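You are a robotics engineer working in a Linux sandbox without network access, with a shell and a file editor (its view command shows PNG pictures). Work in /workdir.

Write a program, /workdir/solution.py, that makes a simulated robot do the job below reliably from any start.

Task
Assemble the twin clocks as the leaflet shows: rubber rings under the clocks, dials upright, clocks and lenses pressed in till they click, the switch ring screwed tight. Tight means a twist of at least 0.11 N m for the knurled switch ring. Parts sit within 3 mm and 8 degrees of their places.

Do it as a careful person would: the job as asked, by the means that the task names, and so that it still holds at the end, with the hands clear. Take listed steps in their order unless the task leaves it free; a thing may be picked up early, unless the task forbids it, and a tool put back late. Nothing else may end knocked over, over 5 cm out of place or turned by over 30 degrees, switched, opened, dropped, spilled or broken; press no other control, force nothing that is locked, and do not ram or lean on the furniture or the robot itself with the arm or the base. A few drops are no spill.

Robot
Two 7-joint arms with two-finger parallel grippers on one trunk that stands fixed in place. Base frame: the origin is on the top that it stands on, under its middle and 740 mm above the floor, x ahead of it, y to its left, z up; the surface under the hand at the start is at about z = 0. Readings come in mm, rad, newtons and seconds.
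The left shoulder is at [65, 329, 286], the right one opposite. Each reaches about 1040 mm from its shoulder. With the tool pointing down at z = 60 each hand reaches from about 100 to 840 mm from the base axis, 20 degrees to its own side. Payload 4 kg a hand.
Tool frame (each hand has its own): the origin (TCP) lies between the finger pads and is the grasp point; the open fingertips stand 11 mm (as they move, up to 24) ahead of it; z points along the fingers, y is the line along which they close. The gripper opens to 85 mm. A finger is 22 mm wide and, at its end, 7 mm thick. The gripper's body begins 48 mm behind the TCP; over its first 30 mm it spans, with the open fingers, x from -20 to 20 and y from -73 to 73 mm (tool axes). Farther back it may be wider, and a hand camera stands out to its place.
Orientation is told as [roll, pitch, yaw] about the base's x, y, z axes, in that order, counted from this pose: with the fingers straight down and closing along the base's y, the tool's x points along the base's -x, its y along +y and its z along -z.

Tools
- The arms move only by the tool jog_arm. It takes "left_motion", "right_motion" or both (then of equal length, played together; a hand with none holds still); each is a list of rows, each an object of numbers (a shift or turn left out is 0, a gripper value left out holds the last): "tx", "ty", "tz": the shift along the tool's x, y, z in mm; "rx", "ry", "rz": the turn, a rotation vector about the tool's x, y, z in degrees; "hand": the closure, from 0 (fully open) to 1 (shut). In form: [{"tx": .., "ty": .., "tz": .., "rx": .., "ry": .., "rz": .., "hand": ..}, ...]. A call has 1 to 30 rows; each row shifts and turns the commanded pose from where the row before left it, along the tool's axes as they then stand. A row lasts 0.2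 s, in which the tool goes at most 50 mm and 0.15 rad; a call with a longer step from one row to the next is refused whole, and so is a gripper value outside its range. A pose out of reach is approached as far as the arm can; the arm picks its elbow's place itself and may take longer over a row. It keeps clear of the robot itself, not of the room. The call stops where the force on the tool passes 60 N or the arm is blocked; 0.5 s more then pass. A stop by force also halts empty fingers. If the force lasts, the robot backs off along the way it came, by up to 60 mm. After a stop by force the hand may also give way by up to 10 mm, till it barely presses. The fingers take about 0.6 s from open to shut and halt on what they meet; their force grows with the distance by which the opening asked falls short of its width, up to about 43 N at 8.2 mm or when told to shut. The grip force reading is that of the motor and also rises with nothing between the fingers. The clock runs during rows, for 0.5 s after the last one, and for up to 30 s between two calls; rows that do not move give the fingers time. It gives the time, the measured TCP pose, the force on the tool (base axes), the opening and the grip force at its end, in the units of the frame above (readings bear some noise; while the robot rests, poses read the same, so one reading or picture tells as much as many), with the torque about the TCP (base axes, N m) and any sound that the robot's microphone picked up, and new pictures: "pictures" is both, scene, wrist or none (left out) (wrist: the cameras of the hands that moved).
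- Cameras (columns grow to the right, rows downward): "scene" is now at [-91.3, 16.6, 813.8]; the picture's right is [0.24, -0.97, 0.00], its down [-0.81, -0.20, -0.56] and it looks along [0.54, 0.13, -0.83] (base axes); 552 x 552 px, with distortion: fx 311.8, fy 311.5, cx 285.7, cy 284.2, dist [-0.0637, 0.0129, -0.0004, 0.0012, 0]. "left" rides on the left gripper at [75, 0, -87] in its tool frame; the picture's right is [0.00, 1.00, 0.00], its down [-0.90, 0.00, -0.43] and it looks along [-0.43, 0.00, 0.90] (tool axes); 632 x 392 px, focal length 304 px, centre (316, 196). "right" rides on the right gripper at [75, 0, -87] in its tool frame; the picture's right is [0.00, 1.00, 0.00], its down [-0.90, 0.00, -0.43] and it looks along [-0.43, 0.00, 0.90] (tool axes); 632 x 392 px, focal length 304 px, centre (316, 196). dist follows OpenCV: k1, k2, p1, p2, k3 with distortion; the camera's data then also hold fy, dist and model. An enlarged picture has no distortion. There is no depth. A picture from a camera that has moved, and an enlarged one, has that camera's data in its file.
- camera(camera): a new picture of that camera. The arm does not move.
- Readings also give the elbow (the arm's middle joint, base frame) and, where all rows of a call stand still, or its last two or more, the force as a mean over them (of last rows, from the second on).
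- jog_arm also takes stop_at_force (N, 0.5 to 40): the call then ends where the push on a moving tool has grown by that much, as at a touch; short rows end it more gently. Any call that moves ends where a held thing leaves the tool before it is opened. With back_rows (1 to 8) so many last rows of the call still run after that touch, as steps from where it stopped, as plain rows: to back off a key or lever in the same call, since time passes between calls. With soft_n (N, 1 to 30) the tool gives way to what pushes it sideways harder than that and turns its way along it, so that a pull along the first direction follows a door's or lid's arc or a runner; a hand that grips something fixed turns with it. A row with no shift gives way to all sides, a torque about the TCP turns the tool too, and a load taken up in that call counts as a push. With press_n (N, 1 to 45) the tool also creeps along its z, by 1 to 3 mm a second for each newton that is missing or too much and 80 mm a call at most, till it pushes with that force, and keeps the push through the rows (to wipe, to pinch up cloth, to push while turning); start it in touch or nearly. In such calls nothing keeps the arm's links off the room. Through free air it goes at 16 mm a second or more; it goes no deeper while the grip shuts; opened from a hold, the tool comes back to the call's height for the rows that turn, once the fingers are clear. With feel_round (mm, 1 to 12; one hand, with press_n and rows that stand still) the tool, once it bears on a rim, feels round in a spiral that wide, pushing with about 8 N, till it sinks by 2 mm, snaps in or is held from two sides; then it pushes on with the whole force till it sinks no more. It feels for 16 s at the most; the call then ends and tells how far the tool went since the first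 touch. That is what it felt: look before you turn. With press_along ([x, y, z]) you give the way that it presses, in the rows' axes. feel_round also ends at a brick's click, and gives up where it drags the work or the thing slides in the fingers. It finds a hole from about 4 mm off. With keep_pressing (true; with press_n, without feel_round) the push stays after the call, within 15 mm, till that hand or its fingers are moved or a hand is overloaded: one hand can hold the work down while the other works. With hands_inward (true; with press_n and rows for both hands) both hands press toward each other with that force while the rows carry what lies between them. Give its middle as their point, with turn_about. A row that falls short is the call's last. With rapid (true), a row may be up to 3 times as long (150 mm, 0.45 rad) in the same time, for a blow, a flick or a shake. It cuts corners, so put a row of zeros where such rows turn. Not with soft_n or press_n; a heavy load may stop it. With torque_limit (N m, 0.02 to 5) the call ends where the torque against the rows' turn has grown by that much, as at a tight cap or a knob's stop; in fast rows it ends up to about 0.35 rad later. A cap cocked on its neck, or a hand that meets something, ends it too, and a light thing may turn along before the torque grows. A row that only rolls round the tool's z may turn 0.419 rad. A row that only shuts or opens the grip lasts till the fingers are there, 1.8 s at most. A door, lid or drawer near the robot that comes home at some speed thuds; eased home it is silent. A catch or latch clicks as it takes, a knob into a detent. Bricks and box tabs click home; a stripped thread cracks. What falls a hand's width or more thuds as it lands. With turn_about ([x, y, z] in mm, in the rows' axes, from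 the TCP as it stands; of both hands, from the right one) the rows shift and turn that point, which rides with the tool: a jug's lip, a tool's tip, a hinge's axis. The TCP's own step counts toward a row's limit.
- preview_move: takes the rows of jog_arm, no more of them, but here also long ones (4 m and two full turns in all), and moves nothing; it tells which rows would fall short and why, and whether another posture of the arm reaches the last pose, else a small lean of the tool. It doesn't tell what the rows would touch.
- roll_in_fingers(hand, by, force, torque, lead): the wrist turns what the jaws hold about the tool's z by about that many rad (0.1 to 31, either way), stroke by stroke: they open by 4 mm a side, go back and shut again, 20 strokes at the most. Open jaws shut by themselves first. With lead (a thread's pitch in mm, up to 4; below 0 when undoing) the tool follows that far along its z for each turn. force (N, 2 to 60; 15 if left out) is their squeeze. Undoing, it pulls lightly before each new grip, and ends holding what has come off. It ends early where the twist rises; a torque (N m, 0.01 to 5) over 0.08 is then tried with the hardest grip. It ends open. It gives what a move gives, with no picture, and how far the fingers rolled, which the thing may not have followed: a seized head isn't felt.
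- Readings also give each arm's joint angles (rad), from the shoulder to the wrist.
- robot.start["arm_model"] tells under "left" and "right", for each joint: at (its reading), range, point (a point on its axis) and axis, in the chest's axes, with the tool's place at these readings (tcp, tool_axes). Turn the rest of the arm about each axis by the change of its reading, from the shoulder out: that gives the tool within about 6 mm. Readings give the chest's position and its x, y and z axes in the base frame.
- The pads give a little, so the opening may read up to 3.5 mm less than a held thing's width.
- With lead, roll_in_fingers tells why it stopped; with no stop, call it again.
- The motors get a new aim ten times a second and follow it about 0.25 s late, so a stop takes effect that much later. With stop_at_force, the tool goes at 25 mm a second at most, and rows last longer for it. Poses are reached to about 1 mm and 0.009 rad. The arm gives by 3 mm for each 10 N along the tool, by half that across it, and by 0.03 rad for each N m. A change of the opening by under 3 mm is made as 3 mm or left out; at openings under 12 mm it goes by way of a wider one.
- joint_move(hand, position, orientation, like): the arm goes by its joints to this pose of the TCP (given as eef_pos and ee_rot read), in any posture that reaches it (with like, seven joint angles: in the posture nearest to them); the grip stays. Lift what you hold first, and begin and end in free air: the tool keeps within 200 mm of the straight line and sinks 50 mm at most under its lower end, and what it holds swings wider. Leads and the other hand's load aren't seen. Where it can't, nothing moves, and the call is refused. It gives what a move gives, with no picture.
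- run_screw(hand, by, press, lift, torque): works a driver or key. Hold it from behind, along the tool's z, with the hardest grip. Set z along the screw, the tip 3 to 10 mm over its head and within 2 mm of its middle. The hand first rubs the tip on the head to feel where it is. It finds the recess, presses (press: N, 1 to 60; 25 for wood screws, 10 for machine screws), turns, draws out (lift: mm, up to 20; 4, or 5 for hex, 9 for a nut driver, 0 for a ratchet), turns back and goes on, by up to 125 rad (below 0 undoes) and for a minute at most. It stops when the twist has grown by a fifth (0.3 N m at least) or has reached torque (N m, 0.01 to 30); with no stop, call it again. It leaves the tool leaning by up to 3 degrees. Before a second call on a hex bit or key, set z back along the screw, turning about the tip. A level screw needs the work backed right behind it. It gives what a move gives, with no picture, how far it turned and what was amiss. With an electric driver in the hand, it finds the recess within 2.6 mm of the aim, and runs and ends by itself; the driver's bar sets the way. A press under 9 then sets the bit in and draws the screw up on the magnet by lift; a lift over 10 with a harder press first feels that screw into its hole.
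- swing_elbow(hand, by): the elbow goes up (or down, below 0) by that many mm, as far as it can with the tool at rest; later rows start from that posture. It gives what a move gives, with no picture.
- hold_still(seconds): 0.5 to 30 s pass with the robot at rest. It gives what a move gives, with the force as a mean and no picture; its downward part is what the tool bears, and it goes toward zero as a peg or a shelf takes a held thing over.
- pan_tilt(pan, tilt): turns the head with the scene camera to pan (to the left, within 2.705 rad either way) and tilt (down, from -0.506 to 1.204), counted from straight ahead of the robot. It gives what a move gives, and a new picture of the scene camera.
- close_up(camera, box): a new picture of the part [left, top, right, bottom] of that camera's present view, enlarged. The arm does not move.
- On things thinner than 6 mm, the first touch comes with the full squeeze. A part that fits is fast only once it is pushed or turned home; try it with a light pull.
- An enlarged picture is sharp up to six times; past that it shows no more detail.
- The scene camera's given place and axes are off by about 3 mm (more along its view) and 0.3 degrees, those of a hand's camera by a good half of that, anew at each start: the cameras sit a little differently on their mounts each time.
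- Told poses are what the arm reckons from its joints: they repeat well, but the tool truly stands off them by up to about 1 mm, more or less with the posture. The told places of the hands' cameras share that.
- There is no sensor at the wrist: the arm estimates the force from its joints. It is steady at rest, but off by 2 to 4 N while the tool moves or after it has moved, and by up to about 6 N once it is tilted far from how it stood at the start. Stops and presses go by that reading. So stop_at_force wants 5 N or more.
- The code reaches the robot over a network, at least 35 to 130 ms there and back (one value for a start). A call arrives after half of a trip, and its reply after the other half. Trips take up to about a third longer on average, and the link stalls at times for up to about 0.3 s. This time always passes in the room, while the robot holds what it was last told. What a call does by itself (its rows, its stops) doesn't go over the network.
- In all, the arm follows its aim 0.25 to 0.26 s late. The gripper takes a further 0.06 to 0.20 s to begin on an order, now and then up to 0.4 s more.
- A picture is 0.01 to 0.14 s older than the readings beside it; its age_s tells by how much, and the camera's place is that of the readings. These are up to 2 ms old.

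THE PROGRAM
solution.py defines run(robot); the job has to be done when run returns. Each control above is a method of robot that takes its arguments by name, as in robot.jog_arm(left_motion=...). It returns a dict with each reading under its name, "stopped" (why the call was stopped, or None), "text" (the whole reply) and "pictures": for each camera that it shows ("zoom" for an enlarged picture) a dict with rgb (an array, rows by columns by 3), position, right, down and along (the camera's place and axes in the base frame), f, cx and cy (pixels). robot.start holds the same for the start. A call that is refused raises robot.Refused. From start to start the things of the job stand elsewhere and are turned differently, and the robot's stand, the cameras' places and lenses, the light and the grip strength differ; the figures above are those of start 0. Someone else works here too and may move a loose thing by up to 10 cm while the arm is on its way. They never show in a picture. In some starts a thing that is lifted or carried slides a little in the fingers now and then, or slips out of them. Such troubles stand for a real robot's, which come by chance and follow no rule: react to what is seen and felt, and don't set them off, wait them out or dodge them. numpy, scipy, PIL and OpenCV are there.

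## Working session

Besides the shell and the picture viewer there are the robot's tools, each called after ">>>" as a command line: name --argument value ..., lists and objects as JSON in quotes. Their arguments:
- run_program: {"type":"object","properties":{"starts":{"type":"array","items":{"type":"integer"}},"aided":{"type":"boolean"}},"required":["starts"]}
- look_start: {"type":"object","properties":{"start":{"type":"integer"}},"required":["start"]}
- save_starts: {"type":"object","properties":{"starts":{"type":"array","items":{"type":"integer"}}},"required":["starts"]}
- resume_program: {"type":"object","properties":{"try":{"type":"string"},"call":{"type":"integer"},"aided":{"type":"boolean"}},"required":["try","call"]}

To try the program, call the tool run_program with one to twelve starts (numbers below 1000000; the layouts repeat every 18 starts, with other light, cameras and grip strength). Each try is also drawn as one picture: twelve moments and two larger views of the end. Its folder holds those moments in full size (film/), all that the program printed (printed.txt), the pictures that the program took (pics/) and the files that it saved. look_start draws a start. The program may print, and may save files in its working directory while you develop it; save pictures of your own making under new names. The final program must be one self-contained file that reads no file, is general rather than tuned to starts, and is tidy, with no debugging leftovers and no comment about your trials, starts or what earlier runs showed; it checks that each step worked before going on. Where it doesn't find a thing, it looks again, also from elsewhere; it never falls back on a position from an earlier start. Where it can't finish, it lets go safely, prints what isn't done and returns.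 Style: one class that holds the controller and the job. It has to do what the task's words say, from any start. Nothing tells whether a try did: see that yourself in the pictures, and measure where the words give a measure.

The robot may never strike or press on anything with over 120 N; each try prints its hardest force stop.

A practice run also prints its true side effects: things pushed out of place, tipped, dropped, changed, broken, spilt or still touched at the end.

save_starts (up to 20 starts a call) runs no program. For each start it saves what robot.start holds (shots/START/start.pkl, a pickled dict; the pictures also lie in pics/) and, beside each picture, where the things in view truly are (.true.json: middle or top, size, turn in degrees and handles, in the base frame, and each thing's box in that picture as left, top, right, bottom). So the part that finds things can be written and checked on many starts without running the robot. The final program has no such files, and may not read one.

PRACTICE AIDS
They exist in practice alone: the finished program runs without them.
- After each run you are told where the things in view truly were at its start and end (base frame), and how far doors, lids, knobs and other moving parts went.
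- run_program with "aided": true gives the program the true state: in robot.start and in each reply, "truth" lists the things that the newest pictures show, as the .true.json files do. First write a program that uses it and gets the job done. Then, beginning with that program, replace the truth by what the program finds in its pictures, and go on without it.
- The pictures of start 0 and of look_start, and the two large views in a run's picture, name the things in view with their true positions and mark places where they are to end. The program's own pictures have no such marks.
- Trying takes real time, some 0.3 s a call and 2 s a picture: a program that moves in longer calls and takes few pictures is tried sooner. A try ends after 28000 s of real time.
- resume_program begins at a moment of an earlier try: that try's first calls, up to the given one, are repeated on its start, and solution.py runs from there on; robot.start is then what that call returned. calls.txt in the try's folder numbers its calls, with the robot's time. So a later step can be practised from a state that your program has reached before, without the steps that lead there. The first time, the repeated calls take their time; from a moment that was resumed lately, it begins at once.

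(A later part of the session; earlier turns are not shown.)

```bash
cd /workdir && cat src/30_vision.py src/40_bench.py src/42_setup.py src/45_survey.py
```

```text
    # ---------------------------------------------------------------- vision

    def balance(self, views):
        """Sets a camera's colour gains: roughly by the green mat, then by the wood of the board."""
        camera = views[0].camera
        bench = lattice(*(np.arange(low, high, 3) for low, high in BENCH_AREA.T), [BOARD_TOP])
        colours = np.vstack([sample(view.image, self.project(view, bench)) for view in views])
        mat = colours[(np.log(colours + 1.0) @ [-0.5, 1, -0.5] > 0.14) & (colours[:, 1] > 50)]
        if len(mat) > 300:
            self.gain[camera] = (MAT / np.median(mat, 0)).astype(np.float32)
        wood = colours[self.shade(Record(camera=camera, image=colours[:, None]), "wood").ravel() > 0.9]
        if len(wood) > 300:
            self.gain[camera] = (WOOD / np.median(wood, 0)).astype(np.float32)

    def log_colour(self, view):
        """Balanced colours on a log scale; glare that fills all three channels stays white."""
        gain = self.gain[view.camera]
        return np.log(np.minimum(view.image * gain, 250 * gain.min()) + np.float32(12))

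    def shade(self, view, name):
        """How surely, from 0 to 1, each pixel has a certain shade."""
        red, green, blue = cv2.split(self.log_colour(view))
        warm, cold = red - green, blue - green
        light = np.maximum(np.maximum(red, green), blue)
        dark = ramp(light, np.log(95), np.log(65))
        plain = ramp(np.maximum(np.abs(warm + 0.02) * 0.8, np.abs(cold + 0.2 * warm)), 0.105, 0.06)
        wood = ramp(warm, -0.04, 0.02) * ramp(cold, -0.07, -0.11) * ramp(red - blue, 0.9, 0.7) * (1 - dark)
        mat = ramp(warm, -0.08, -0.14) * ramp(np.minimum(-warm, -cold), 0.45, 0.33) * ramp(cold, 0.1, 0.03)
        colours = {"green": ramp(np.minimum(-warm, -cold), 0.25, 0.45), "blue": ramp(cold, 0.35, 0.55),
                   "orange": ramp(red - blue, 0.75, 1.05) * ramp(warm, 0.15, 0.3)}
        return {
            "dark": dark * ramp(np.hypot(warm, cold), 0.3, 0.18),
            "dim": ramp(light, np.log(130), np.log(100)) * ramp(np.hypot(warm, cold), 0.2, 0.12),
            "plain": plain,
            "metal": 0.5 + 0.5 * plain,
            "chrome": 0.5 + 0.5 * plain,
            "grey": plain * ramp(light, np.log(60), np.log(80)),
            "wood": wood,
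            "taken": 1 - np.maximum(wood, mat),
            "colourless": 1 - np.maximum.reduce([wood, mat, *colours.values()]),
            **colours,
        }[name]

    def redrawn(self, view, point, half_size, grain, along=None):
        """A view turned to a point or to a direction, centred on the point, at so many mm a pixel."""
        along = unit(point - view.position) if along is None else along
        aim = swing(UP, view.axes.T @ along)
        new = Record(camera=view.camera, told=view.told, aim=view.aim @ aim, grain=grain, centre=np.zeros(2),
                     position=view.position, axes=view.axes @ aim, focal=(point - view.position) @ along / grain)
        size = 2 * int(half_size / grain) + 1
        new.centre = size // 2 - self.project(new, point)
        source, target = (np.array([[v.focal, 0, v.centre[0]], [0, v.focal, v.centre[1]], [0, 0, 1]])
                          for v in (view, new))
        warp = target @ aim.T @ np.linalg.inv(source)
        smooth = cv2.GaussianBlur(view.image.astype(np.float32), None, max(0.5 * view.focal / new.focal, 0.7))
        new.image = cv2.warpPerspective(smooth, warp, (size, size), borderMode=cv2.BORDER_REPLICATE)
        new.seen = cv2.warpPerspective(view.seen, warp, (size, size))
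        return new

    def features(self, view, shades, blur):
        """Edges by their doubled direction, then the wanted shades, as layers of one picture."""
        colour = self.log_colour(view)
        across, down = (cv2.Sobel(colour, -1, *order) / 4 for order in ((1, 0), (0, 1)))
        strength = np.sqrt((across ** 2 + down ** 2).sum(-1)) + 1e-6
        weight = (1 - np.exp(-(strength / 0.2) ** 1.5)) / strength ** 2
        layers = [weight * (across ** 2 - down ** 2).sum(-1), weight * 2 * (across * down).sum(-1)]
        layers += [2 * self.shade(view, name) - 1 for name in shades]
        stack = np.dstack(layers) * view.seen[..., None]
        return cv2.GaussianBlur(stack.astype(np.float32), None, blur)

    def edge_normals(self, view, points, tangents):
        pixels = self.project(view, points)
        step = self.project(view, points + 0.1 * tangents) - pixels
        return pixels, unit(step[:, ::-1] * [1, -1] + 1e-12), np.linalg.norm(step, axis=1) * 10 * view.grain

    def pattern(self, view, edges, patches):
        """Pixels, with weights for the layers of the features, for some edges and shaded patches."""
        pixels, normals, lengths = self.edge_normals(view, *edges[:2])
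        weights = np.zeros((len(pixels), 2 + len(patches)))
        weights[:, 0], weights[:, 1] = normals[:, 0] ** 2 - normals[:, 1] ** 2, 2 * normals[:, 0] * normals[:, 1]
        weights *= (edges[2] * lengths / lengths.sum())[:, None]
        for layer, (points, shares) in enumerate(patches, 2):
            pixels = np.vstack([pixels, self.project(view, points)])
            weights = np.vstack([weights, np.outer(shares, np.arange(weights.shape[1]) == layer)])
        return pixels, weights

    def votes(self, view, features, pattern, anchor, places):
        """How well a pattern, made for a thing at an anchor, fits with the thing at other places."""
        offsets = (pattern[0] - self.project(view, anchor)).round().astype(int)
        half = np.abs(offsets).max()
        kernel = np.zeros((2 * half + 1, 2 * half + 1, features.shape[2]), np.float32)
        np.add.at(kernel, (offsets[:, 1] + half, offsets[:, 0] + half), pattern[1])
        padded = cv2.copyMakeBorder(features, *[half] * 4, cv2.BORDER_CONSTANT)
        return sample(cv2.matchTemplate(padded, kernel, cv2.TM_CCORR), self.project(view, places))

    def nearest_edges(self, view, points, tangents, reach):
        """For points on a model's edges: where the picture has its edge, and how clear that is."""
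        pixels, normals, _ = self.edge_normals(view, points, tangents)
        steps = np.arange(-round(reach / view.grain) - 1, round(reach / view.grain) + 1.1, 0.5)
        line = pixels[:, None] + normals[:, None] * steps[:, None]
        colour = sample(self.log_colour(view), line)
        seen = sample(view.seen, line).min(1) > 0.99
        contrast = np.linalg.norm(colour[:, 4:] - colour[:, :-4], axis=2)
        peak = np.zeros_like(contrast)
        peak[:, 1:-1] = (contrast[:, 1:-1] >= np.maximum(contrast[:, 2:], contrast[:, :-2])) * contrast[:, 1:-1]
        best = (np.sqrt(peak) * (1 - 0.6 * (steps[2:-2] / steps[-1]) ** 2)).argmax(1)
        clear = ramp(peak[np.arange(len(best)), best], 0.04, 0.16) * seen
        return pixels + normals * steps[2:-2][best, None], normals, clear, seen

    def fit_edges(self, views, model, values, reaches, slack):
        """Draws a model's edges onto those of the pictures; `slack` is how far each value may be expected to go.

        model(view, values, edges) gives the view as the values correct it, and the edges' points and tangents
        in the room; it picks the edges anew when they are None, and gives them back as its last result.
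        """
        start = values = np.array(values, float)
        for reach in reaches:
            misses, slopes, clear, in_view = [], [], [], 0
            for view in views:
                corrected, points, tangents, edges = model(view, values, None)
                found, normals, clarity, seen = self.nearest_edges(corrected, points, tangents, reach)
                miss = [((self.project(*model(view, values + nudge, edges)[:2]) - found) * normals).sum(1) * view.grain
                        for nudge in np.vstack([0 * values, np.diag(slack) * 1e-3])]
                misses.append(miss[0])
                slopes.append((np.array(miss[1:]) - miss[0]).T * 1e3)
                clear.append(clarity)
                in_view += seen.sum()
            misses, slopes, clear = map(np.concatenate, (misses, slopes, clear))
            left = misses
            for _ in range(4):
                weights = clear / (1 + (left / (0.3 * reach)) ** 2) * 150 * len(views) / len(misses)
                change = -np.linalg.solve((slopes.T * weights) @ slopes + np.eye(len(values)),
                                          (slopes.T * weights) @ misses + (values - start) / slack)
                left = misses + slopes @ change
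            values = values + change * slack
        return values, float(clear @ (np.abs(left) < 0.5 * reach) / max(in_view, len(clear) / 8))

    # ----------------------------------------------------------------- bench

    @staticmethod
    def placed(place, points):
        """Points of a thing that stands flat at (x, y, heading), in the room."""
        return np.asarray(points, float) @ cv2.Rodrigues(UP * place[2])[0].T + [place[0], place[1], 0]

    def spot_flat(self, views, model, around, span, headings, grain):
        """The best (x, y, heading) for a flat-standing thing near a point, with its score."""
        points = model.edges[0]
        anchor = np.r_[around[:2], points[:, 2].mean()]
        size = np.linalg.norm(points[:, :2], axis=1).max() + span + 20
        steps = np.arange(-span, span + 1, grain)
        places = anchor + lattice(steps, steps, [0])
        scores = np.zeros((len(headings), len(places)))
        for view in views:
            view = self.redrawn(view, anchor, size, grain, -UP)
            features = self.features(view, model.shades, 1.2)
            for row, angle in zip(scores, headings):
                place = (*anchor[:2], angle)
                edges = (self.placed(place, points), self.placed((0, 0, angle), model.edges[1]), 1.5)
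                patches = [(self.placed(place, patch), shares) for patch, shares in model.patches]
                row += self.votes(view, features, self.pattern(view, edges, patches), anchor, places) / len(views)
        row, column = np.unravel_index(scores.argmax(), scores.shape)
        return np.r_[places[column, :2], headings[row]], float(scores.max())

    def fit_flat(self, views, model, place, reaches, grain, slack=(5, 5, 0.1), mount_slack=(1e-4,) * 6):
        """Refines a flat-standing thing's place, and with it the mount of the camera that took the views."""
        camera, (points, tangents) = views[0].camera, model.edges
        anchor = np.r_[place[:2], points[:, 2].mean()]
        size = np.linalg.norm(points[:, :2], axis=1).max() * 1.2 + 10

        def edges_for(view, values, _):
            turned = self.placed((0, 0, values[2]), tangents)
            return self.remount(view, values[3:]), self.placed(values, points), turned, None

        values, quality = self.fit_edges([self.redrawn(view, anchor, size, grain) for view in views], edges_for,
                                         np.r_[place, self.mount[camera]], reaches, np.r_[slack, mount_slack])
        self.mount[camera] = values[3:]
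        for view in views:
            self.remount(view, values[3:])
        return values[:3], quality

    def head_zoom(self, x, y):
        """The head camera's enlarged picture round a point, given in the board's frame."""
        size = self.head_view.image.shape[0]
        half = 0.31 * self.head_view.focal
        pixel = np.clip(self.project(self.head_view, self.placed(self.board, [x, y, 0])), half, size - half)
        return self.enlarged("scene", np.r_[pixel - half, pixel + half])

    def take_overview(self):
        for hand in HANDS:
            self.park(hand)
        self.overview = [self.head_zoom(-30, y) for y in (200, -150)]

    def spot_housing(self):
        place, score = self.spot_flat(self.overview, housing_model(self.fitted), self.board, 170,
                                      np.arange(0, 360, 6) * DEG, 2.5)
        log("spot housing", place, score)
        if score < 1.2:
            raise Setback("the housing is not in sight")
        return place

    def calibrate(self, hand):
        """Finds the true mount of a hand's camera, and the housing's place, in pictures from several sides."""
        self.use(hand)
        views, model, middle = [], housing_model(self.fitted), np.r_[self.housing[:2], 85]
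        for yaw in (0, 90, 180, 45, 135):
            rotation = turn(UP, SIDE[hand] * yaw * DEG) @ TOOL_DOWN
            eye = middle - rotation @ CAMERA_AXES @ [0, -44, 220]
            if len(views) < 3 and self.travel(hand, eye - rotation @ CAMERA_AT, rotation):
                views.append(self.close_up(hand, middle, 99))
        if views:
            self.balance(views)
            headings = self.housing[2] + np.arange(-6, 7, 2) * DEG
            spots = np.array([self.spot_flat([view], model, self.housing, 20, headings, 1.2)[0] for view in views])
            shifts = np.vstack([np.c_[np.eye(2), -view.axes[:2, :2]] for view in views] + [0.2 * np.eye(4)[2:]])
            rough = np.linalg.lstsq(shifts, np.r_[spots[:, :2].ravel(), 0, 0], rcond=None)[0]
            self.mount[hand][:2] += rough[2:]
            place, quality = self.fit_flat(views, model, np.r_[rough[:2], spots[:, 2].mean()],
                                           (5, 4, 3, 3, 2, 2, 1.5, 1, 1), 0.4, mount_slack=(2, 2, 2) + (0.003,) * 3)
            log("calibrate", hand, len(views), place, quality, self.mount[hand] * [1, 1, 1, 1e3, 1e3, 1e3])
            if quality < 0.6:
                self.mount[hand] = np.zeros(6)
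                raise Setback(f"the {hand} camera's pictures of the housing do not agree")
            self.housing = place

    def calibrate_head(self):
        """Corrects the head camera by the housing, whose place the hands know better."""
        model = housing_model(self.fitted)
        self.take_overview()
        place, _ = self.spot_flat(self.overview, model, self.housing, 30, self.housing[2:], 1.5)
        self.mount["scene"][:3] += np.r_[self.housing[:2] - place[:2], 0] @ self.head_view.told[1]
        views = [self.remount(view, self.mount["scene"]) for view in self.overview]
        _, quality = self.fit_flat(views, model, self.housing, (7, 6, 4, 3, 2, 1.5), 0.8,
                                   slack=(1e-3, 1e-3, 1e-5), mount_slack=(3, 3, 4, 0.005, 0.005, 0.005))
        log("head", quality)
        if quality < 0.55:
            self.mount["scene"] = np.zeros(6)
            raise Setback("the head camera and the hands' cameras do not agree")
        self.remount(self.head_view, self.mount["scene"])
        self.board, _ = self.fit_flat(views, BOARD, self.board, (10, 7, 5, 3, 2), 1.0)
        self.leaflet, _ = self.fit_flat(views + [self.head_view], LEAFLET, self.leaflet, (10, 7, 5, 3), 1.5)

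    def learn_bench(self, pan):
        """Finds the board, the leaflet and the housing, and calibrates all cameras."""
        for hand in HANDS:
            self.park(hand)
        self.state = self.robot.pan_tilt(pan=pan, tilt=1.1)
        self.head_view = self.view("scene", self.state["pictures"]["scene"])
        self.balance([self.head_view])
        self.board, score = self.spot_flat([self.head_view], BOARD, (300, 60), 200, np.arange(-30, 31, 3) * DEG, 4)
        if score < 0.8:
            raise Setback("the board is not in sight")
        self.take_overview()
        self.leaflet, _ = self.spot_flat([self.head_view], LEAFLET, self.placed(self.board, [190, 0, 0]), 200,
                                         self.board[2] + np.arange(-24, 25, 3) * DEG, 4)
        self.housing = self.spot_housing()
        self.draw_maps()
        for hand in HANDS:
            self.calibrate(hand)
        self.calibrate_head()
        self.draw_maps()
        return True

    def track_housing(self, views, span, turns, reaches, grain):
        """The housing's place and how well it fits: about where it was, unless it fits clearly better elsewhere."""
        model = housing_model(self.fitted)
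        stayed = self.fit_flat(views, model, self.housing, reaches, grain, slack=(3, 3, 0.02))
        if stayed[1] > 0.8:
            return stayed
        place, _ = self.spot_flat(views, model, self.housing, span, self.housing[2] + turns, 3 * grain)
        moved = self.fit_flat(views, model, place, (reaches[0] * 1.5, *reaches), grain)
        log("track", stayed[0] - self.housing, stayed[1], moved[0] - self.housing, moved[1])
        return moved if moved[1] > stayed[1] + 0.08 else stayed

    def survey(self):
        """A fresh look over the bench, which notes the loose clocks and a housing that has been moved."""
        self.take_overview()
        place, quality = self.track_housing(self.overview, 120, np.arange(-48, 49, 4) * DEG, (5, 4, 3, 2, 1.5), 0.8)
        log("survey", place - self.housing, quality)
        if quality > 0.35 and np.abs((place - self.housing) * [1, 1, 80]).max() > 4:
            self.housing = place
        self.draw_maps()
        self.bulky = self.candidates("white clock", self.overview)

    def fixtures(self):
        """Outlines, at their tops, of the housing with what is fitted to it."""
        fitted = [circle(*seat.at, seat.foot + SHAPES[seat.part].height, SHAPES[seat.part].radius)
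                  for seat in self.fitted]
        return [self.placed(self.housing, block) for block in HOUSING_BLOCKS + fitted]

    def leaflet_sheet(self):
        return self.placed(self.leaflet, on_leaflet(rectangle(0, 297, -212, 212, 0)))

    def draw_maps(self):
        """The heights of what stands fixed, and those that a travelling hand keeps above."""
        def raised(heights, tops):
            for top in tops:
                cells = ((top[:, :2] - MAP_ORIGIN) / MAP_CELL * 16).round().astype(np.int32)[:, ::-1]
                layer = cv2.fillConvexPoly(np.zeros_like(heights), cv2.convexHull(cells.copy()), top[0, 2], shift=4)
                heights = np.maximum(heights, layer)
            return heights

        slope = np.tan(LEAFLET_LEAN)
        bench = [self.placed(self.board, top) for top in (rectangle(-110, 110, -280, 280, BOARD_TOP), LENS_HOLDER)]
        bench += [self.placed(self.leaflet, rectangle(z * slope - 3, 180, -214, 214, z)) for z in range(4, 272, 4)]
        bench = raised(np.zeros(MAP_SHAPE, np.float32), bench + self.fixtures())
        margin = cv2.getStructuringElement(cv2.MORPH_ELLIPSE, (9, 9))
        self.heights = raised(bench, ROBOT_BLOCKS)
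        self.airspace = np.maximum(self.heights, np.maximum(cv2.dilate(bench, margin), CLUTTER_HEIGHT))

    def sightings(self, view, sign, on_housing):
        """Points where a view shows a sign of a part, each with how well it does."""
        shade, band, lacking, lift, _ = sign
        blocks = ROBOT_BLOCKS + ([] if on_housing else self.fixtures())
        bodies = [self.leaflet_sheet()] + [np.vstack([np.minimum(top, [1e4, 1e4, 300]), top * [1, 1, 0]]) for top in blocks]
        grain, middle = 1.5, np.array(view.image.shape[1::-1]) / 2
        middle = self.on_level(view, middle, BOARD_TOP + lift)
        top = self.redrawn(self.masked(view, bodies), middle, 400, grain, -UP)

        def share(name, inner, outer):
            steps = np.arange(-round(outer / grain), round(outer / grain) + 1) * grain
            radii = np.hypot(steps, steps[:, None])
            kernel = ((radii >= inner) & (radii <= outer)).astype(np.float32)
            has, seen = (cv2.filter2D(image, -1, kernel / kernel.sum())
                         for image in (self.shade(top, name) * top.seen, top.seen))
            return has / np.maximum(seen, 0.6), seen

        score = share(shade, *band)[0]
        for has, seen in (share(shade if on_housing else "taken", *other) for other in lacking):
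            score -= 0.7 * has + 0.3 * (1 - seen)
        peaks = (score >= cv2.dilate(score, np.ones((17, 17), np.uint8))) & (score > 0.12)
        found = []
        for row, column in zip(*np.nonzero(peaks)):
            ray = self.on_level(top, (column, row), np.arange(135.0, 0, -2)[:, None])
            point = ray[np.argmax(ray[:, 2] <= np.minimum(self.height_at(ray), CUP_RIM) + lift)]
            if ((BENCH_AREA[0] < point[:2]) & (point[:2] < BENCH_AREA[1])).all():
                darkness = sample(self.shade(top, "dim"), self.project(top, point + circle(0, 0, 8, 10))).mean()
                found.append(Record(point=point, score=float(score[row, column]), darkness=darkness))
        return found
```

```bash
cd /workdir && cat src/50_parts.py src/55_search.py
```

```text
    # ----------------------------------------------------------------- parts

    @staticmethod
    def hidden(shape, points, eye):
        """Which points, in a part's frame, the part itself hides from an eye."""
        steps = np.geomspace(0.7, 2 * shape.size, 18)[:, None, None]
        probes = points + steps * unit(eye - points)
        radius, height = np.hypot(probes[..., 0], probes[..., 1]), probes[..., 2] + shape.height / 2
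        outer = np.interp(height, shape.profile[:, 1], shape.profile[:, 0], left=0, right=0)
        return ((radius < outer - 0.3) & (radius > shape.bore * 1.01)
                & (np.abs(probes[..., 2]) < shape.height / 2 - 0.05)).any(0)

    def outline(self, shape, eye):
        """The edges of a part that an eye in its frame sees."""
        facing = swing(UP, unit(-eye))
        loops = list(shape.marks)
        for rim in shape.rims:
            local = (rim - eye) @ facing
            loops.append(rim[cv2.convexHull((local[:, :2] / local[:, 2:] * 100).astype(np.float32),
                                            returnPoints=False).ravel()])
        points, tangents = along_loops(loops, shape.size / 12)
        keep = ~self.hidden(shape, points, eye)
        return points[keep], tangents[keep]

    def part_pattern(self, view, shape, centre, axis):
        frame = swing(UP, axis)
        eye = (view.position - centre) @ frame
        points, tangents = self.outline(shape, eye)
        patches = []
        for shade, skin in shape.skins.items():
            normals, to_eye = unit(skin[:, 3:]), unit(eye - skin[:, :3])
            areas = (skin[:, 3:] * to_eye).sum(1)
            if shade == "chrome":
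                mirrored = 2 * normals * (normals * to_eye).sum(1)[:, None] - to_eye
                areas = areas * (mirrored @ frame[2] > 0)
            skin, areas = skin[areas > 0], areas[areas > 0]
            areas = areas * ~self.hidden(shape, skin[:, :3], eye)
            patches.append((skin[:, :3] @ frame.T + centre, areas))
        whole = max(sum(areas.sum() for _, areas in patches), shape.area)
        patches = [(skin, 0.6 * areas / whole) for skin, areas in patches]
        return self.pattern(view, (points @ frame.T + centre, tangents @ frame.T, 1.0), patches)

    def likeness(self, name, views, centre, axis):
        """How well each view shows a part at a pose: by its edges, and by its shades."""
        shape, scores = SHAPES[name], []
        for view in views:
            view = self.redrawn(view, centre, shape.size * 1.3, shape.size / 45)
            pixels, weights = self.part_pattern(view, shape, centre, axis)
            layers = (sample(self.features(view, shape.skins, 0.7), pixels) * weights).sum(0)
            scores.append((layers[:2].sum(), layers[2:].sum()))
        return np.array(scores)

    def refine(self, name, views, centre, axis, slack=(5, 5, 5, 0.3, 0.3), frame=None, rough=True):
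        """A part's pose fitted to the edges; the slack is along and about the axes of a frame."""
        shape, frame = SHAPES[name], swing(UP, axis) if frame is None else frame
        upright = swing(UP, axis)

        def pose_of(values):
            return centre + frame @ values[:3], cv2.Rodrigues(frame[:, :2] @ values[3:])[0] @ upright

        def edges_for(view, values, edges):
            position, rotation = pose_of(values)
            edges = edges or self.outline(shape, (view.position - position) @ rotation)
            return view, edges[0] @ rotation.T + position, edges[1] @ rotation.T, edges

        near = [self.redrawn(view, centre, shape.size * 1.5, shape.size / 60) for view in views]
        reaches = shape.size / 30 * np.array([3, 2.4, 1.8, 1.3] * rough + [1, 0.8, 0.8])
        values, _ = self.fit_edges(near, edges_for, np.zeros(5), reaches, np.array(slack))
        position, rotation = pose_of(values)
        scores = self.likeness(name, views, position, rotation[:, 2])
        return Record(name=name, centre=position, axis=rotation[:, 2], scores=scores, score=scores.mean(0).sum())

    @staticmethod
    def attitudes(name, step):
        """Directions that a part's axis may have as it lies about."""
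        tilts = {"lens": (30, 60, 90, 120, 155, 180), "clock": (25, 45, 63, 83, 180), "ring": (18, 35, 55, 90)}
        return [UP] + [heading(angle) * np.sin(tilt) + UP * np.cos(tilt)
                       for tilt in np.array(tilts[name.split()[1]]) * DEG
                       for angle in np.arange(0, 2 * np.pi, step / max(np.sin(tilt), 0.01))]

    def best_places(self, name, views, point, places, axes, grain):
        """For each direction of a part's axis, the best of some places near a point; the best of them first."""
        shape = SHAPES[name]
        span = np.linalg.norm(places - point, axis=1).max()
        near = [self.redrawn(view, point, shape.size + span, grain) for view in views]
        features = [self.features(view, shape.skins, 1.3) for view in near]
        trials = []
        for axis in axes:
            scores = sum(self.votes(view, layers, self.part_pattern(view, shape, point, axis), point, places)
                         for view, layers in zip(near, features))
            scores[places[:, 2] + (shape.corners @ swing(UP, axis)[2]).min() < -4] = -9
            trials.append((scores.max(), places[scores.argmax()], axis))
        return [trial[1:] for trial in sorted(trials, key=lambda trial: -trial[0])]

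    def standing(self, name, views, point, level, span):
        """The best fit of a part that stands upright on some level near a point."""
        shape = SHAPES[name]
        point, steps = np.r_[point[:2], level + shape.height / 2], np.arange(-span, span, shape.size / 50)
        centre, _ = self.best_places(name, views, point, point + lattice(steps, steps, [0]), [UP], shape.size / 50)[0]
        return self.refine(name, views, centre, UP, (2, 2, 0.01, 1e-4, 1e-4), rough=False)

    def recognise(self, name, views, point, span=20, levels=(0, BOARD_TOP)):
        """The pose that fits a part best near a point, in pictures from several directions."""
        grain = SHAPES[name].size / 20
        steps = np.arange(-span, span + 0.1, 1.5 * grain)
        places = point + lattice(steps, steps, np.arange(-22, 22, 1.5 * grain))
        trials = self.best_places(name, views, point, places, self.attitudes(name, 18 * DEG), grain)
        free, upright = (max(fits, key=lambda fit: fit.score) for fits in (
            [self.refine(name, views, *trial) for trial in trials[:6]],
            [self.standing(name, views, point, level, span) for level in levels]))
        allowance = 0.25 if angle_between(free.axis, UP) < (14 if SHAPES[name].bore else 25) * DEG else 0.05
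        return upright if upright.score + allowance > free.score and self.plausible(upright) else free

    def ring_topside(self, views, ring):
        """The direction of the switch ring's top; its underside is the face with a chamfer round the bore."""
        spokes = circle(0, 0, 0, 1, 48) @ swing(UP, ring.axis).T
        radii = np.arange(9.6, 13.3, 0.1)
        vote = ring.axis @ self.ring_top
        for view in views:
            facing = ring.axis @ unit(view.position - ring.centre)
            face = ring.centre + np.sign(facing) * ring.axis * SHAPES[ring.name].height / 2
            view = self.redrawn(view, face, 18, 0.12)
            colour = sample(self.log_colour(view), self.project(view, face + radii[:, None, None] * spokes))
            contrast = np.linalg.norm(colour[4:] - colour[:-4], axis=2)
            floor = np.maximum(0.3 * contrast.max(0), 0.08)
            edges = contrast[1:-1] >= np.maximum(np.maximum(contrast[2:], contrast[:-2]), floor)
            first = (radii[3:-3, None] * edges).max(0).reshape(2, -1)
            plainness = np.clip(2.5 * (BETWEEN_BORE_AND_CHAMFER - first.mean(0)), -1, 1) * first.all(0)
            vote += facing * abs(facing) * plainness.mean()
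            log("   face", facing, plainness.mean())
        return ring.axis * np.copysign(1, vote)

    def read_dial(self, views, clock):
        """The direction of a clock's needle, how clearly it shows, and which of the clocks this is."""
        spokes = circle(0, 0, 0, 1, 360) @ swing(UP, clock.axis).T
        hub = clock.centre + 23.5 * clock.axis
        lines = (hub + np.arange(4, 20, 0.5)[:, None, None, None] * spokes
                 + np.arange(-2.5, 2.6, 0.25)[:, None, None] * np.cross(clock.axis, spokes))
        needle, clarity, marks = 0, 0, 0
        for view in views:
            view = self.redrawn(view, hub, 30, 0.25)
            colour = sample(self.log_colour(view), self.project(view, lines))
            red = colour @ [1, -0.5, -0.5]
            red = red - np.median(red)
            redness = np.sqrt(np.maximum(red, 0)).mean(0) ** 2
            around = (redness.max(0).argmax() + np.arange(-15, 16)) % 360
            weights = np.maximum(redness[:, around] - 0.7 * redness.max(), 0).sum(0)
            needle = needle + unit(weights @ spokes[around] + 1e-12) * redness.max() ** 2
            clarity = max(clarity, float(redness.max()))
            light = (255 * ramp(np.exp(colour[:, 10, :, 1]), 0, 300)).astype(np.uint8)
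            marks += np.mean((light - cv2.medianBlur(light, 19).astype(float)) ** 3)
        return unit(needle + 1e-12), clarity, "black clock" if marks > 0 else "white clock"

    def ease(self, hand, position, rotation=TOOL_DOWN):
        """How easily, up to 1, a hand reaches a pose; below 0 if it does not."""
        return min(self.reach_margin(hand, position, rotation) / 100, 1)

    def hands_for(self, point):
        return sorted(HANDS, key=lambda hand: -self.ease(hand, point + 60 * UP) - 1e-4 * SIDE[hand] * (point[1] - 200))

    def two_views(self, point, radius, hands):
        for hand in hands:
            self.use(hand)
            views = self.look_at(hand, point, radius)
            views += self.look_at(hand, point, radius, views) if views else []
            if len(views) == 2:
                return views
        return []

    @staticmethod
    def upright(part):
        return angle_between(part.axis, UP) < 7 * DEG

    def plausible(self, part):
        edges, shades = part.scores.mean(0)
        if KIND[part.name] == "lens" and part.axis[2] > -0.5 and shades < 0.15:
            return False
        return edges > 0.36 and part.score > 0.6

    def settled(self, part):
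        """Puts a part that lies all but on the ground right onto it."""
        corners = SHAPES[part.name].corners @ swing(UP, part.axis).T + part.centre
        lowest = corners[corners[:, 2].argmin()]
        gap = lowest[2] - self.height_at(lowest)
        if abs(gap) < 2.5 and lowest[2] < 30:
            part.centre = part.centre - gap * UP
        return part

    def examine(self, seat, point):
        """The pose of a seat's part near a point, from close by; None if it is not there."""
        name = seat.part
        radius = SHAPES[name].size + 14
        levels = {0.0, BOARD_TOP, *self.height_at(point + circle(0, 0, 0, 10, 4)).tolist()}
        if np.linalg.norm(point - self.seat_centre(seat)) < 25:
            levels = {seat.foot + 1.5, seat.mouth}
        levels = [level for level in levels if abs(level + SHAPES[name].height / 2 - point[2]) < 45]
        views = self.two_views(point, radius, self.hands_for(point))
        if not views or not levels:
            return None
        part = self.recognise(name, views, point, 20, levels)
        if part.score > 0.45 and not (self.upright(part) and self.plausible(part)):
            views += self.look_at(views[0].camera, part.centre, radius, views)
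            part = self.recognise(name, views, part.centre, 12, levels)
        log("examine", name, point, "->", part.centre, part.axis, part.scores.ravel())
        miss = part.centre - self.seat_centre(seat)
        if not self.plausible(part) or np.linalg.norm(miss[:2]) < 12 and miss[2] < -5:
            return None
        part = self.settled(part)
        part.views, part.needle = views, None
        if name == "switch ring":
            part.axis = self.ring_topside(views, part)
        if KIND[name] == "clock" and self.upright(part):
            part.needle, clarity, identity = self.read_dial(views, part)
            log("dial", np.arctan2(*part.needle[1::-1]) / DEG, clarity, identity)
            if clarity < 0.08 or identity != name:
                return None
        return part

    def wide_views(self, hand):
        """Pictures of one half of the bench from a raised hand."""
        self.use(hand)
        views, side = [], SIDE[hand]
        for x, y, z, yaw in ((200, 130, 420, 0), (270, 100, 400, 90)):
            rotation = turn(UP, side * yaw * DEG) @ TOOL_DOWN
            if self.travel(hand, [x, self.board[1] + side * y, z] - rotation @ CAMERA_AT, rotation):
                views.append(self.picture(hand))
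        self.park(hand)
        return views

    def candidates(self, name, views, on_housing=False, strictness=1.0):
        """Points worth a closer look for a part, the likeliest first."""
        points = []
        for sign in SIGNS[name]:
            found = [spot for view in views for spot in self.sightings(view, sign, on_housing)
                     if spot.score > sign[-1] * strictness]
            dial = {"black clock": 0.3, "white clock": -0.1}.get(name, 0)
            points += [spot.point for spot in sorted(found, key=lambda spot: -spot.score - dial * spot.darkness)]
        return points

    def leads(self, seat):
        """Ever less likely places to look for a part."""
        name, views = seat.part, list(self.overview)
        last, home = self.last_seen.get(name), self.seat_centre(seat)
        if seat.label in self.begun or last is not None and np.linalg.norm((last - home)[:2]) < 35:
            yield home
        likely = self.candidates(name, views)[:3]
        if last is not None:
            yield from (point for point in likely if np.linalg.norm(point - last) < 120)
            yield last
        yield from likely
        self.survey()
        yield from self.candidates(name, self.overview)[:4]
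        for hand in HANDS:
            views += self.wide_views(hand)
            yield from self.candidates(name, views[-2:])[:4]
        yield from self.candidates(name, views, on_housing=True)[:4]
        yield home
        self.survey()
        views += [self.head_zoom(x, y) for x in (-150, 130) for y in (-400, 0, 400)]
        yield from self.candidates(name, views, strictness=0.5)[:8]

    def find(self, seat):
        tried = [self.seat_centre(other) for other in self.fitted if KIND[other.part] == KIND[seat.part]]
        for point in self.leads(seat):
            if all(np.linalg.norm(point - other) > 16 for other in tried):
                tried.append(point)
                part = self.examine(seat, point)
                if part and all(np.linalg.norm(part.centre - self.seat_centre(other)) > 8
                                for other in self.fitted if other.part == seat.part):
                    return part
        raise Setback(f"no {seat.part} is to be seen")
```

```bash
cd /workdir && cat src/60_grasp.py
```

```text
    # -------------------------------------------------------------- grasping

    @staticmethod
    def grips(name, for_fitting):
        """Ways to hold a part, each with its centre and its axis in the tool's frame."""
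        hold, shape = HOLDS[KIND[name]], SHAPES[name]
        band, offsets = np.linspace(*hold.band, 5), {hold.offset, -hold.offset}
        if for_fitting:
            choices = [0], (0,) if shape.bore else (0, -5, 5), [band.mean() - hold.tips]
        else:
            choices = np.arange(-170, 181, 10) * DEG, (0,) if hold.offset else range(-8, 9, 2), (0, 1.5, 3, 5, 7, 10)
        for tilt, aside, depth, offset in itertools.product(*choices, offsets):
            axis, middle = turn([0, 1, 0], tilt) @ -UP, np.array([aside, offset, tip_reach(hold.width) - depth])
            x, _, z = (middle + np.outer(band - band.mean(), axis)).T
            bite = ramp(np.minimum(tip_reach(hold.width) - z, PAD_HALF_WIDTH - np.abs(x)), 0, 5).mean()
            if for_fitting or bite > 0.35:
                yield Record(name=name, centre=middle + axis * (shape.height / 2 - band.mean()), axis=axis,
                             width=hold.width, for_fitting=for_fitting,
                             cost=abs(aside) / 4 if for_fitting else 2 * (1 - bite))
        if KIND[name] == "lens" and not for_fitting:
            for end, aside, depth in itertools.product((1, -1), (0, -5, 5), (3, 6)):
                yield Record(name=name, centre=np.array([aside, 0, tip_reach(shape.height) - depth]),
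                             axis=np.array([0.0, end, 0.0]), width=shape.height, for_fitting=False, cost=2 - depth / 6)

    @staticmethod
    def tool_poses(grip, centre, axis):
        """The positions and rotations of a downward tool, all round a part's axis, that put it at a pose."""
        across = np.array([1.0, 0, 0]) if abs(grip.axis[1]) > 0.7 else np.array([0, 1.0, 0])
        across = unit(across - grip.axis * (across @ grip.axis))
        in_tool = np.column_stack([np.cross(across, grip.axis), across, grip.axis])
        spins = np.arctan2(axis[1], axis[0]) + np.arange(24)[:, None] * 15 * DEG
        rotations = swing(UP, axis) @ Rotation.from_rotvec(spins * UP).as_matrix() @ in_tool.T
        rotations = rotations[rotations[:, 2, 2] < -np.cos(62 * DEG)]
        return centre - rotations @ grip.centre, rotations

    def ways_to_rest(self, grip, bearings):
        """Tool poses that stand a held part on level ground at the origin; failing that, those that lay it down."""
        shape = SHAPES[grip.name]
        points = np.vstack([self.tool_points(grip.width), self.tool_points(grip.width + 12)])

        def ways(bearing, tilt, fall, cost):
            axis = heading(bearing or 0) * np.sin(tilt * DEG) + UP * np.cos(tilt * DEG)
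            positions, rotations = self.tool_poses(grip, -UP * (shape.corners @ swing(UP, axis)[2]).min(), axis)
            gaps = np.maximum(1.4 - positions[:, 2] - (rotations[:, 2] @ points.T).min(1), 0)
            return [Record(bearing=bearing, position=position + gap * UP, rotation=rotation,
                           cost=cost * (1 + abs(axis[2]) / 3) + 0.6 * gap / fall + 1.5 * (1 + rotation[2, 2]))
                    for position, rotation, gap in zip(positions, rotations, gaps) if gap <= fall]

        return ways(None, 0, 1.5, 0) or [way for bearing in bearings for tilt in HOLDS[KIND[grip.name]].lying
                                         for way in ways(bearing, tilt, 5, 4)]

    @staticmethod
    def wrist_strain(hand, rotation):
        """How near, from 0 to 1, the wrist's last joint is to its ends."""
        yaw = np.arctan2(-rotation[1, 0], -rotation[0, 0])
        return float(ramp(abs(wrap(yaw - SIDE[hand] * 130 * DEG)), 110 * DEG, 170 * DEG))

    def crowding(self, views, points):
        """The share of some points that lie, for all that the views tell, in a loose thing."""
        taken = np.ones(len(points))
        for view in views:
            if not hasattr(view, "bare"):
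                view.bare = (1 - self.shade(view, "taken")) * view.seen
            taken = np.minimum(taken, 1 - sample(view.bare, self.project(view, points)))
        return float((taken * (points[:, 2] < self.height_at(points) + 25)).mean())

    def overhang(self, views, points, spot, radius):
        """A cost for tool points that reach into a loose clock or hang low over any thing but that at a spot."""
        cost = 0.0
        for clock in self.bulky:
            if np.linalg.norm((clock - spot)[:2]) > 22:
                distances = np.linalg.norm((points - clock)[points[:, 2] < clock[2] + 20, :2], axis=1)
                cost = max(cost, 6 * ramp(distances.min(initial=99), 42, 30))
        ground = np.column_stack([points[:, :2], self.height_at(points) + 8])
        low = (points[:, 2] < CLUTTER_HEIGHT) & (ground[:, 2] < BOARD_TOP + 9)
        low &= np.linalg.norm((points - spot)[:, :2], axis=1) > radius + 25
        return cost + (40 * self.crowding(views, ground[low]) * low.mean() if low.any() else 0)

    def clear_grasps(self, part, for_fitting):
        """For each orientation and opening of the tool, the best grasp that keeps clear of what is fixed."""
        best = {}
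        for grip in self.grips(part.name, for_fitting):
            positions, rotations = self.tool_poses(grip, part.centre, part.axis)
            resting = None
            for spare in (17, 8) if len(positions) else ():
                fingers, body = self.finger_points(grip.width + spare), self.hand_points(grip.width + spare)
                points = np.vstack([self.finger_points(grip.width), fingers, fingers - 40 * UP, body * [1.1, 1.1, 1]])
                world = points @ rotations.transpose(0, 2, 1) + positions[:, None]
                rooms = (world[..., 2] - self.height_at(world)).min(1)
                if resting is None and rooms.max() > 1.2:
                    resting = min((way.cost for way in self.ways_to_rest(grip, [0])), default=np.inf)
                for position, rotation, room in zip(*(values[rooms > 1.2] for values in (positions, rotations, rooms))):
                    cost = grip.cost + resting + 0.6 * (spare < 17) + 1.5 * (1 + rotation[2, 2]) + 1.5 * ramp(room, 4, 0)
                    key = (spare, grip.centre[1], *rotation.round(2).ravel())
                    if cost < (best[key].cost if key in best else np.inf):
                        best[key] = Record(grip=grip, opening=grip.width + spare, cost=cost, position=position,
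                                           rotation=rotation, offset=grip.centre[1])
        return best.values()

    def grasps(self, part, seat, for_fitting):
        """Grasps of a part with either hand, the best first."""
        found, views = [], part.views + self.overview
        for grasp in self.clear_grasps(part, for_fitting):
            position, rotation = grasp.position, grasp.rotation
            if self.headroom([(position - back * rotation[:, 2], rotation) for back in (0, 100)]) < 0:
                continue
            fingers, body = (points(grasp.opening) @ rotation.T + position
                             for points in (self.finger_points, self.hand_points))
            cost = grasp.cost + 12 * self.crowding(views, fingers)
            cost += self.overhang(views, np.vstack([fingers, body]), part.centre, SHAPES[part.name].size)
            cost += sum(1.5 for other, turned in self.failed_grasps if np.linalg.norm(other - position) < 12
                        and np.abs(np.diag(turned.T @ rotation))[1:].min() > 0.93)
            for hand in HANDS:
                ease = self.ease(hand, position, rotation)
                effort = cost + 1.5 * (1 - ease) + self.wrist_strain(hand, rotation)
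                effort += 0.3 * (hand != part.views[0].camera) + 0.02 * (3 - np.trace(self.pose(hand)[1].T @ rotation))
                if for_fitting:
                    effort += 4 * (self.ease(hand, self.seat_centre(seat)) < 0.05)
                    if part.needle is not None:
                        effort += 2 * self.wrist_strain(hand, swing(part.needle, self.needle_aim()) @ rotation)
                if ease > 0:
                    found.append(Record(**{**vars(grasp), "hand": hand, "cost": effort}))
        return sorted(found, key=lambda grasp: grasp.cost)

    def hover(self, position, rotation, points, away):
        """The nearest place, some way off a pose, from which the tool can travel."""
        for distance in (60, 75, 95, 120, 150):
            if self.clearance([(position + away * distance, rotation)], points, self.airspace) >= HEADWAY:
                break
        return position + away * distance

    @staticmethod
    def varied(options, count):
        """The first few of some options that differ clearly in the tool's orientation."""
        chosen = []
        for option in options:
            if all(np.trace(other.rotation.T @ option.rotation) < 2.95 or other.hand != option.hand for other in chosen):
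                chosen.append(option)
                yield option
                if len(chosen) == count:
                    return

    def approach(self, options):
        """Brings a hand before the best of some poses that its arm can reach; gives that option, or None."""
        options = list(self.varied(options, 30))
        log("options", len(options), [g.hand[0] + "%.1f" % g.cost for g in options[:4]])
        for insist, batch in ((False, options[:8]), (True, options[:2]), (False, options[8:])):
            for option in sorted(batch, key=lambda option: option.cost + 0.7 * (option.hand != batch[0].hand)):
                hand, position, rotation = option.hand, option.position, option.rotation
                start = self.hover(position - 10 * rotation[:, 2], rotation, self.tool_points(option.opening), -rotation[:, 2])
                self.use(hand)
                if abs(self.width(hand) - option.opening) > 2:
                    self.open_to(hand, option.opening)
                self.failed_grasps.append((position, rotation))
                if self.travel(hand, start, rotation, [(position, rotation)], insist):
                    return option
                self.failed_grasps.pop()
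        return None

    def raking_strokes(self, part):
        """Strokes of the shut fingers that draw a part into the open, the best first."""
        body = SHAPES[part.name].corners @ swing(UP, part.axis).T + part.centre
        floor, top = body[:, 2].min(), body[:, 2].max()
        points = self.tool_points(0) * [1.05, 1.05, 1]
        leans = [np.eye(3)] + [turn(heading(bearing * DEG), lean * DEG) for bearing in range(0, 360, 30) for lean in (18, 35)]
        strokes = []
        for way in map(heading, np.arange(0, 360, 15) * DEG):
            track, aside = np.outer(np.arange(0, RAKE_LENGTH + 1, 10), way), np.cross(UP, way)
            if (self.height_at(body + track[2:, None]) > floor + 3).any():
                continue
            around = part.centre + track[-1] + circle(0, 0, 0, SHAPES[part.name].size + 25)
            cost = (6 * (self.height_at(around) > floor + 3).mean() + 6 * self.crowding(self.overview, around)
                    - min(self.ease(hand, around.mean(0)) for hand in self.hands_for(part.centre)[:1])
                    - abs(way @ part.axis) - way[0] * (part.centre[0] < OPEN_LANE))
            for lean, facing, shift in itertools.product(leans, (aside, -aside), (0, -5, 5)):
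                rotation = lean @ turn(UP, np.arctan2(facing[1], facing[0])) @ TOOL_DOWN
                tool = points @ rotation.T
                position = part.centre + shift * aside - (tool[:80:4].mean(0) @ aside) * aside
                position[2] = floor + 3 - tool[:, 2].min()
                low = (tool + position)[tool[:, 2] + position[2] < top + 2]
                position -= way * ((low @ way).max() - (body @ way).min() + 3)
                room = self.clearance([(position + step, rotation) for step in track], points, self.heights)
                if room > 1.2 and self.headroom([(position + track[-1], rotation)]) > 0:
                    strokes += [Record(hand=hand, position=position, rotation=rotation, opening=0, way=way,
                                       cost=cost + abs(shift) / 10 + 2 * (1 + rotation[2, 2]) - 1.5 * ease
                                       + self.wrist_strain(hand, rotation))
                                for hand in HANDS for ease in [self.ease(hand, position, rotation)] if ease > 0]
        return sorted(strokes, key=lambda stroke: stroke.cost)

    def rake(self, part):
        """Draws a part that no hand can grasp out of its corner."""
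        stroke = self.approach(self.raking_strokes(part))
        if not stroke:
            raise Setback(f"the {part.name} lies where no hand can get at it")
        hand = stroke.hand
        log("rake", hand, stroke.position, stroke.way, stroke.rotation[:, 2])
        if self.feel_towards(hand, stroke.position, stroke.rotation) < 4:
            self.feel_towards(hand, self.pose(hand)[0] + RAKE_LENGTH * stroke.way, stroke.rotation, 4)
            self.move(hand, self.pose(hand)[0] - 8 * stroke.way)
        log("raked", self.pose(hand)[0])
        self.withdraw(hand)

    def confirm(self, part, hand):
        """The part's pose as the hand that is about to grasp it sees it."""
        shape = SHAPES[part.name]
        view = self.close_up(hand, part.centre, shape.size + 10)
        if abs(part.axis[2]) > 0.99999:
            again = self.refine(part.name, [view], part.centre, part.axis, (2, 2, 0.01, 1e-4, 1e-4))
        else:
            again = self.settled(self.refine(part.name, part.views + [view], part.centre, part.axis, (2, 2, 2, 0.1, 0.1)))
        pixels = self.project(view, 0.9 * shape.corners @ swing(UP, again.axis).T + again.centre)
        bare = sample((1 - self.shade(view, "taken")) * view.seen, pixels).mean()
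        log("confirm", again.centre - part.centre, again.scores[-1], bare)
        save("confirm", view, self, again)
        if (again.scores[-1].sum() < 0.45 and bare > 0.25) or np.linalg.norm(again.centre - part.centre) > 4:
            raise Setback(f"the {part.name} is no longer where it was")
        return again

    def pick(self, part, grasp):
        """From just before a part, grasps it; tells whether it came up with a light pull."""
        hand, grip, rotation = grasp.hand, grasp.grip, grasp.rotation
        log("grasp", hand, grip.centre, grip.axis, "tool z", rotation[:, 2], "x", rotation[:, 0], grasp.opening, grasp.cost)
        seen = self.confirm(part, hand)
        position = seen.centre - rotation @ grip.centre
        start = position - rotation[:, 2] * ((position - self.pose(hand)[0]) @ rotation[:, 2])
        self.glide(hand, [(start, rotation)])
        if self.feel_towards(hand, position, rotation) > 2.5:
            log("down", self.pose(hand)[0] - position, self.state[hand + "_contact_force"])
            self.move(hand, start)
            raise Setback(f"the fingers met something on their way to the {part.name}")
        self.jog(hand, [{"hand": 1.0}])
        log("closed", self.width(hand), self.state[hand + "_finger_force"], self.state[hand + "_contact_force"])
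        if abs(self.width(hand) - grip.width) > 3.2:
            self.open_to(hand, grasp.opening)
            self.move(hand, start)
            raise Setback(f"the fingers did not close on the {part.name}")
        here, turned = self.pose(hand)
        grip.hand, grip.centre, grip.axis = hand, (seen.centre - here) @ turned, seen.axis @ turned
        grip.centre[1] = grasp.offset
        grip.needle = None if part.needle is None else part.needle @ turned
        self.grip = grip
        if self.feel_towards(hand, here + 12 * UP, rotation, 6) > 6:
            self.move(hand, here)
            self.let_go(10)
            return False
        self.failed_grasps.pop()
        self.glide(hand, self.line(self.pose(hand), (start + 12 * UP, rotation), 20))
        self.check_grip()
        return True

    def check_grip(self):
        grip = self.grip
        log("width", self.width(grip.hand))
        if abs(self.width(grip.hand) - grip.width) > 3.2:
            raise Setback(f"the {grip.name} has left the fingers")

    def held_pose(self, name, view, centre, axis, rotation):
        """The fit of a held part: about where it was grasped, else slid down, else slid and turned in the pads."""
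        frame, down = rotation @ swing(UP, axis @ rotation), swing(UP, axis @ rotation)[2] ** 2

        def best(trials, slack):
            fits = [self.refine(name, [view], *trial, (*slack, 0.01, 0.03), frame) for trial in trials]
            return max(fits, key=lambda fit: fit.score)

        fit = best([(centre, axis)], (1.5, 0.5, 2))
        lower = best([(centre + slide * rotation[:, 2], axis) for slide in (3, 6, 9)], 0.3 + 2.7 * down)
        log("in hand", (fit.centre - centre) @ rotation, fit.scores.ravel(), "lower", (lower.centre - centre) @ rotation, lower.score)
        if (lower.centre - centre) @ rotation[:, 2] > 2.5 and lower.score > fit.score - 0.06:
            fit = lower
        if KIND[name] == "lens":
            return fit
        places = centre + lattice(np.arange(-5, 5.1, 0.5), [0], np.arange(-3, 8.1, 0.5)) @ rotation.T
        axes = [turn(rotation[:, 1], angle * DEG) @ axis for angle in range(-40, 41, 8)]
        askew = best(self.best_places(name, [view], centre, places, axes, SHAPES[name].size / 40)[:3], (1.5, 0.5, 2))
        log("   askew", (askew.centre - centre) @ rotation, angle_between(askew.axis, axis) / DEG, askew.score)
        return askew if askew.score > fit.score + 0.15 else fit

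    def look_in_hand(self):
        """Corrects the held part's pose in the tool's frame by a picture, and notes if it has slid too far."""
        grip = self.grip
        self.check_grip()
        position, rotation = self.pose(grip.hand)
        centre = position + rotation @ grip.centre
        view = self.close_up(grip.hand, centre, SHAPES[grip.name].size + 12)
        fit = self.held_pose(grip.name, view, centre, rotation @ grip.axis, rotation)
        save("inhand", view, self, fit)
        truly(self, grip.name, centre, rotation)
        if fit.scores[0, 0] < 0.25 or not grip.for_fitting and KIND[grip.name] == "lens":
            grip.for_fitting = False
            return
        grip.centre, grip.axis = (fit.centre - position) @ rotation, fit.axis @ rotation
        grip.for_fitting &= angle_between(grip.axis, -UP) < 10 * DEG and abs(grip.centre[0]) < 8
        if grip.needle is not None:
            needle, clarity, _ = self.read_dial([view], fit)
            log("needle in hand", angle_between(needle @ rotation, grip.needle) / DEG, clarity)
            grip.needle = needle @ rotation if clarity > 0.2 else grip.needle

    def let_go(self, spare):
        """Opens the fingers and draws them back along the tool."""
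        hand, grip = self.grip.hand, self.grip
        self.open_to(hand, grip.width + spare)
        self.grip = None
        self.withdraw(hand)

    def withdraw(self, hand):
        """Draws a hand back along its fingers; the robot may stop once as a thing leaves them."""
        position, rotation = self.pose(hand)
        points = self.tool_points(self.width(hand), self.holding(hand))
        clear = self.hover(position, rotation, points, -rotation[:, 2])
        if self.move(hand, clear, rotation, 20):
            self.glide(hand, self.line(self.pose(hand), (clear, rotation), 20))

    def free_spots(self, name):
        """Bare, level places on the board where a hand can take a part up again, the roomiest first."""
        spots = []
        for spot in self.placed(self.board, lattice(np.arange(-75, 76, 15), np.arange(-245, 246, 15), [BOARD_TOP])):
            room = 0
            for radius in np.arange(0, SHAPES[name].size + 46, 6):
                ring = spot + circle(0, 0, 0, radius, 24)
                off_level = self.height_at(ring) - BOARD_TOP
                if off_level.max() > 0 or self.crowding(self.overview, ring + 4 * UP) > 0.05:
                    break
                if off_level.min() < 0 and radius < SHAPES[name].size + 10:
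                    break
                room = radius - SHAPES[name].size
            room = min([room] + [np.linalg.norm((clock - spot)[:2]) - 45 - SHAPES[name].size for clock in self.bulky])
            ease = max(min(self.ease(hand, spot + 20 * UP), self.ease(hand, np.r_[self.housing[:2], 90]))
                       for hand in HANDS)
            if room > 8 and ease > 0.3:
                spots.append((room / 20 + ease, spot))
        return sorted(spots, key=lambda entry: -entry[0])

    def regrasp_cost(self, spot, bearing, width):
        """How awkward it is to take a part that lies at a spot from the side of its top, so as to stand it up."""
        position, rotation = spot + 25 * UP, turn(UP, bearing) @ turn([0, 1, 0], 45 * DEG) @ TOOL_DOWN
        body = self.hand_points(width + 17)
        ease = max(self.ease(hand, position, rotation) for hand in HANDS)
        ease = min(ease, self.headroom([(position, rotation)]) / 70 - 1,
                   self.clearance([(position, rotation)], body, self.heights) / 10)
        if ease <= 0:
            return np.inf
        return 1.5 * (1 - ease) + self.overhang(self.overview, body @ rotation.T + position, spot, 0)

    def resting_options(self):
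        """Tool poses that set the held part on a free spot, the best first."""
        grip, hand = self.grip, self.grip.hand
        points = self.tool_points(grip.width + 12)
        here, turned = self.pose(hand)
        bearings = np.arange(0, 360, 30) * DEG
        ways = sorted(self.ways_to_rest(grip, bearings), key=lambda way: way.cost)[:48]
        options = []
        for merit, spot in self.free_spots(grip.name)[:60]:
            onward = {bearing: 0 if bearing is None else self.regrasp_cost(spot, bearing, grip.width)
                      for bearing in {way.bearing for way in ways}}
            for way in ways:
                position, rotation = spot + way.position, way.rotation
                ease = self.ease(hand, position, rotation)
                if (ease > 0 and self.clearance([(position, rotation)], points, self.heights) > 1.2
                        and self.headroom([(position - 70 * rotation[:, 2], rotation)]) > 0):
                    cost = (way.cost + min(onward[way.bearing], 9) - merit - 1.5 * ease
                            + np.linalg.norm(position - here) / 400 + 0.15 * (3 - np.trace(turned.T @ rotation))
                            + self.wrist_strain(hand, rotation)
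                            + self.overhang(self.overview, points @ rotation.T + position, spot, 0))
                    options.append(Record(hand=hand, position=position, rotation=rotation, cost=cost, spot=spot))
        return sorted(options, key=lambda option: option.cost)

    def set_down(self):
        """Stands the held part on a free spot, or else lays it there so that it can be stood up next."""
        grip, hand = self.grip, self.grip.hand
        options = list(self.varied(self.resting_options(), 24))
        for insist, batch in ((False, options), (True, options[:3])):
            for option in batch:
                position, rotation = option.position, option.rotation
                above = self.hover(position, rotation, self.tool_points(grip.width, grip), UP)
                then = [(position, rotation), (position - 70 * rotation[:, 2], rotation)]
                if self.travel(hand, above, rotation, then, insist):
                    log("set down at", option.spot, "tool z", rotation[:, 2], "axis", rotation @ grip.axis)
                    self.check_grip()
                    self.glide(hand, self.line((above, rotation), (position + 18 * UP, rotation), 20))
                    self.feel_towards(hand, position - 0.5 * UP, rotation, 3)
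                    log("landed", self.pose(hand)[0] - position)
                    self.let_go(12)
                    self.last_seen[grip.name] = position + rotation @ grip.centre
                    if grip.name == "switch ring":
                        self.ring_top = 0.3 * rotation @ grip.axis
                    return
        raise Setback(f"there is no place in reach to set the {grip.name} down")
```

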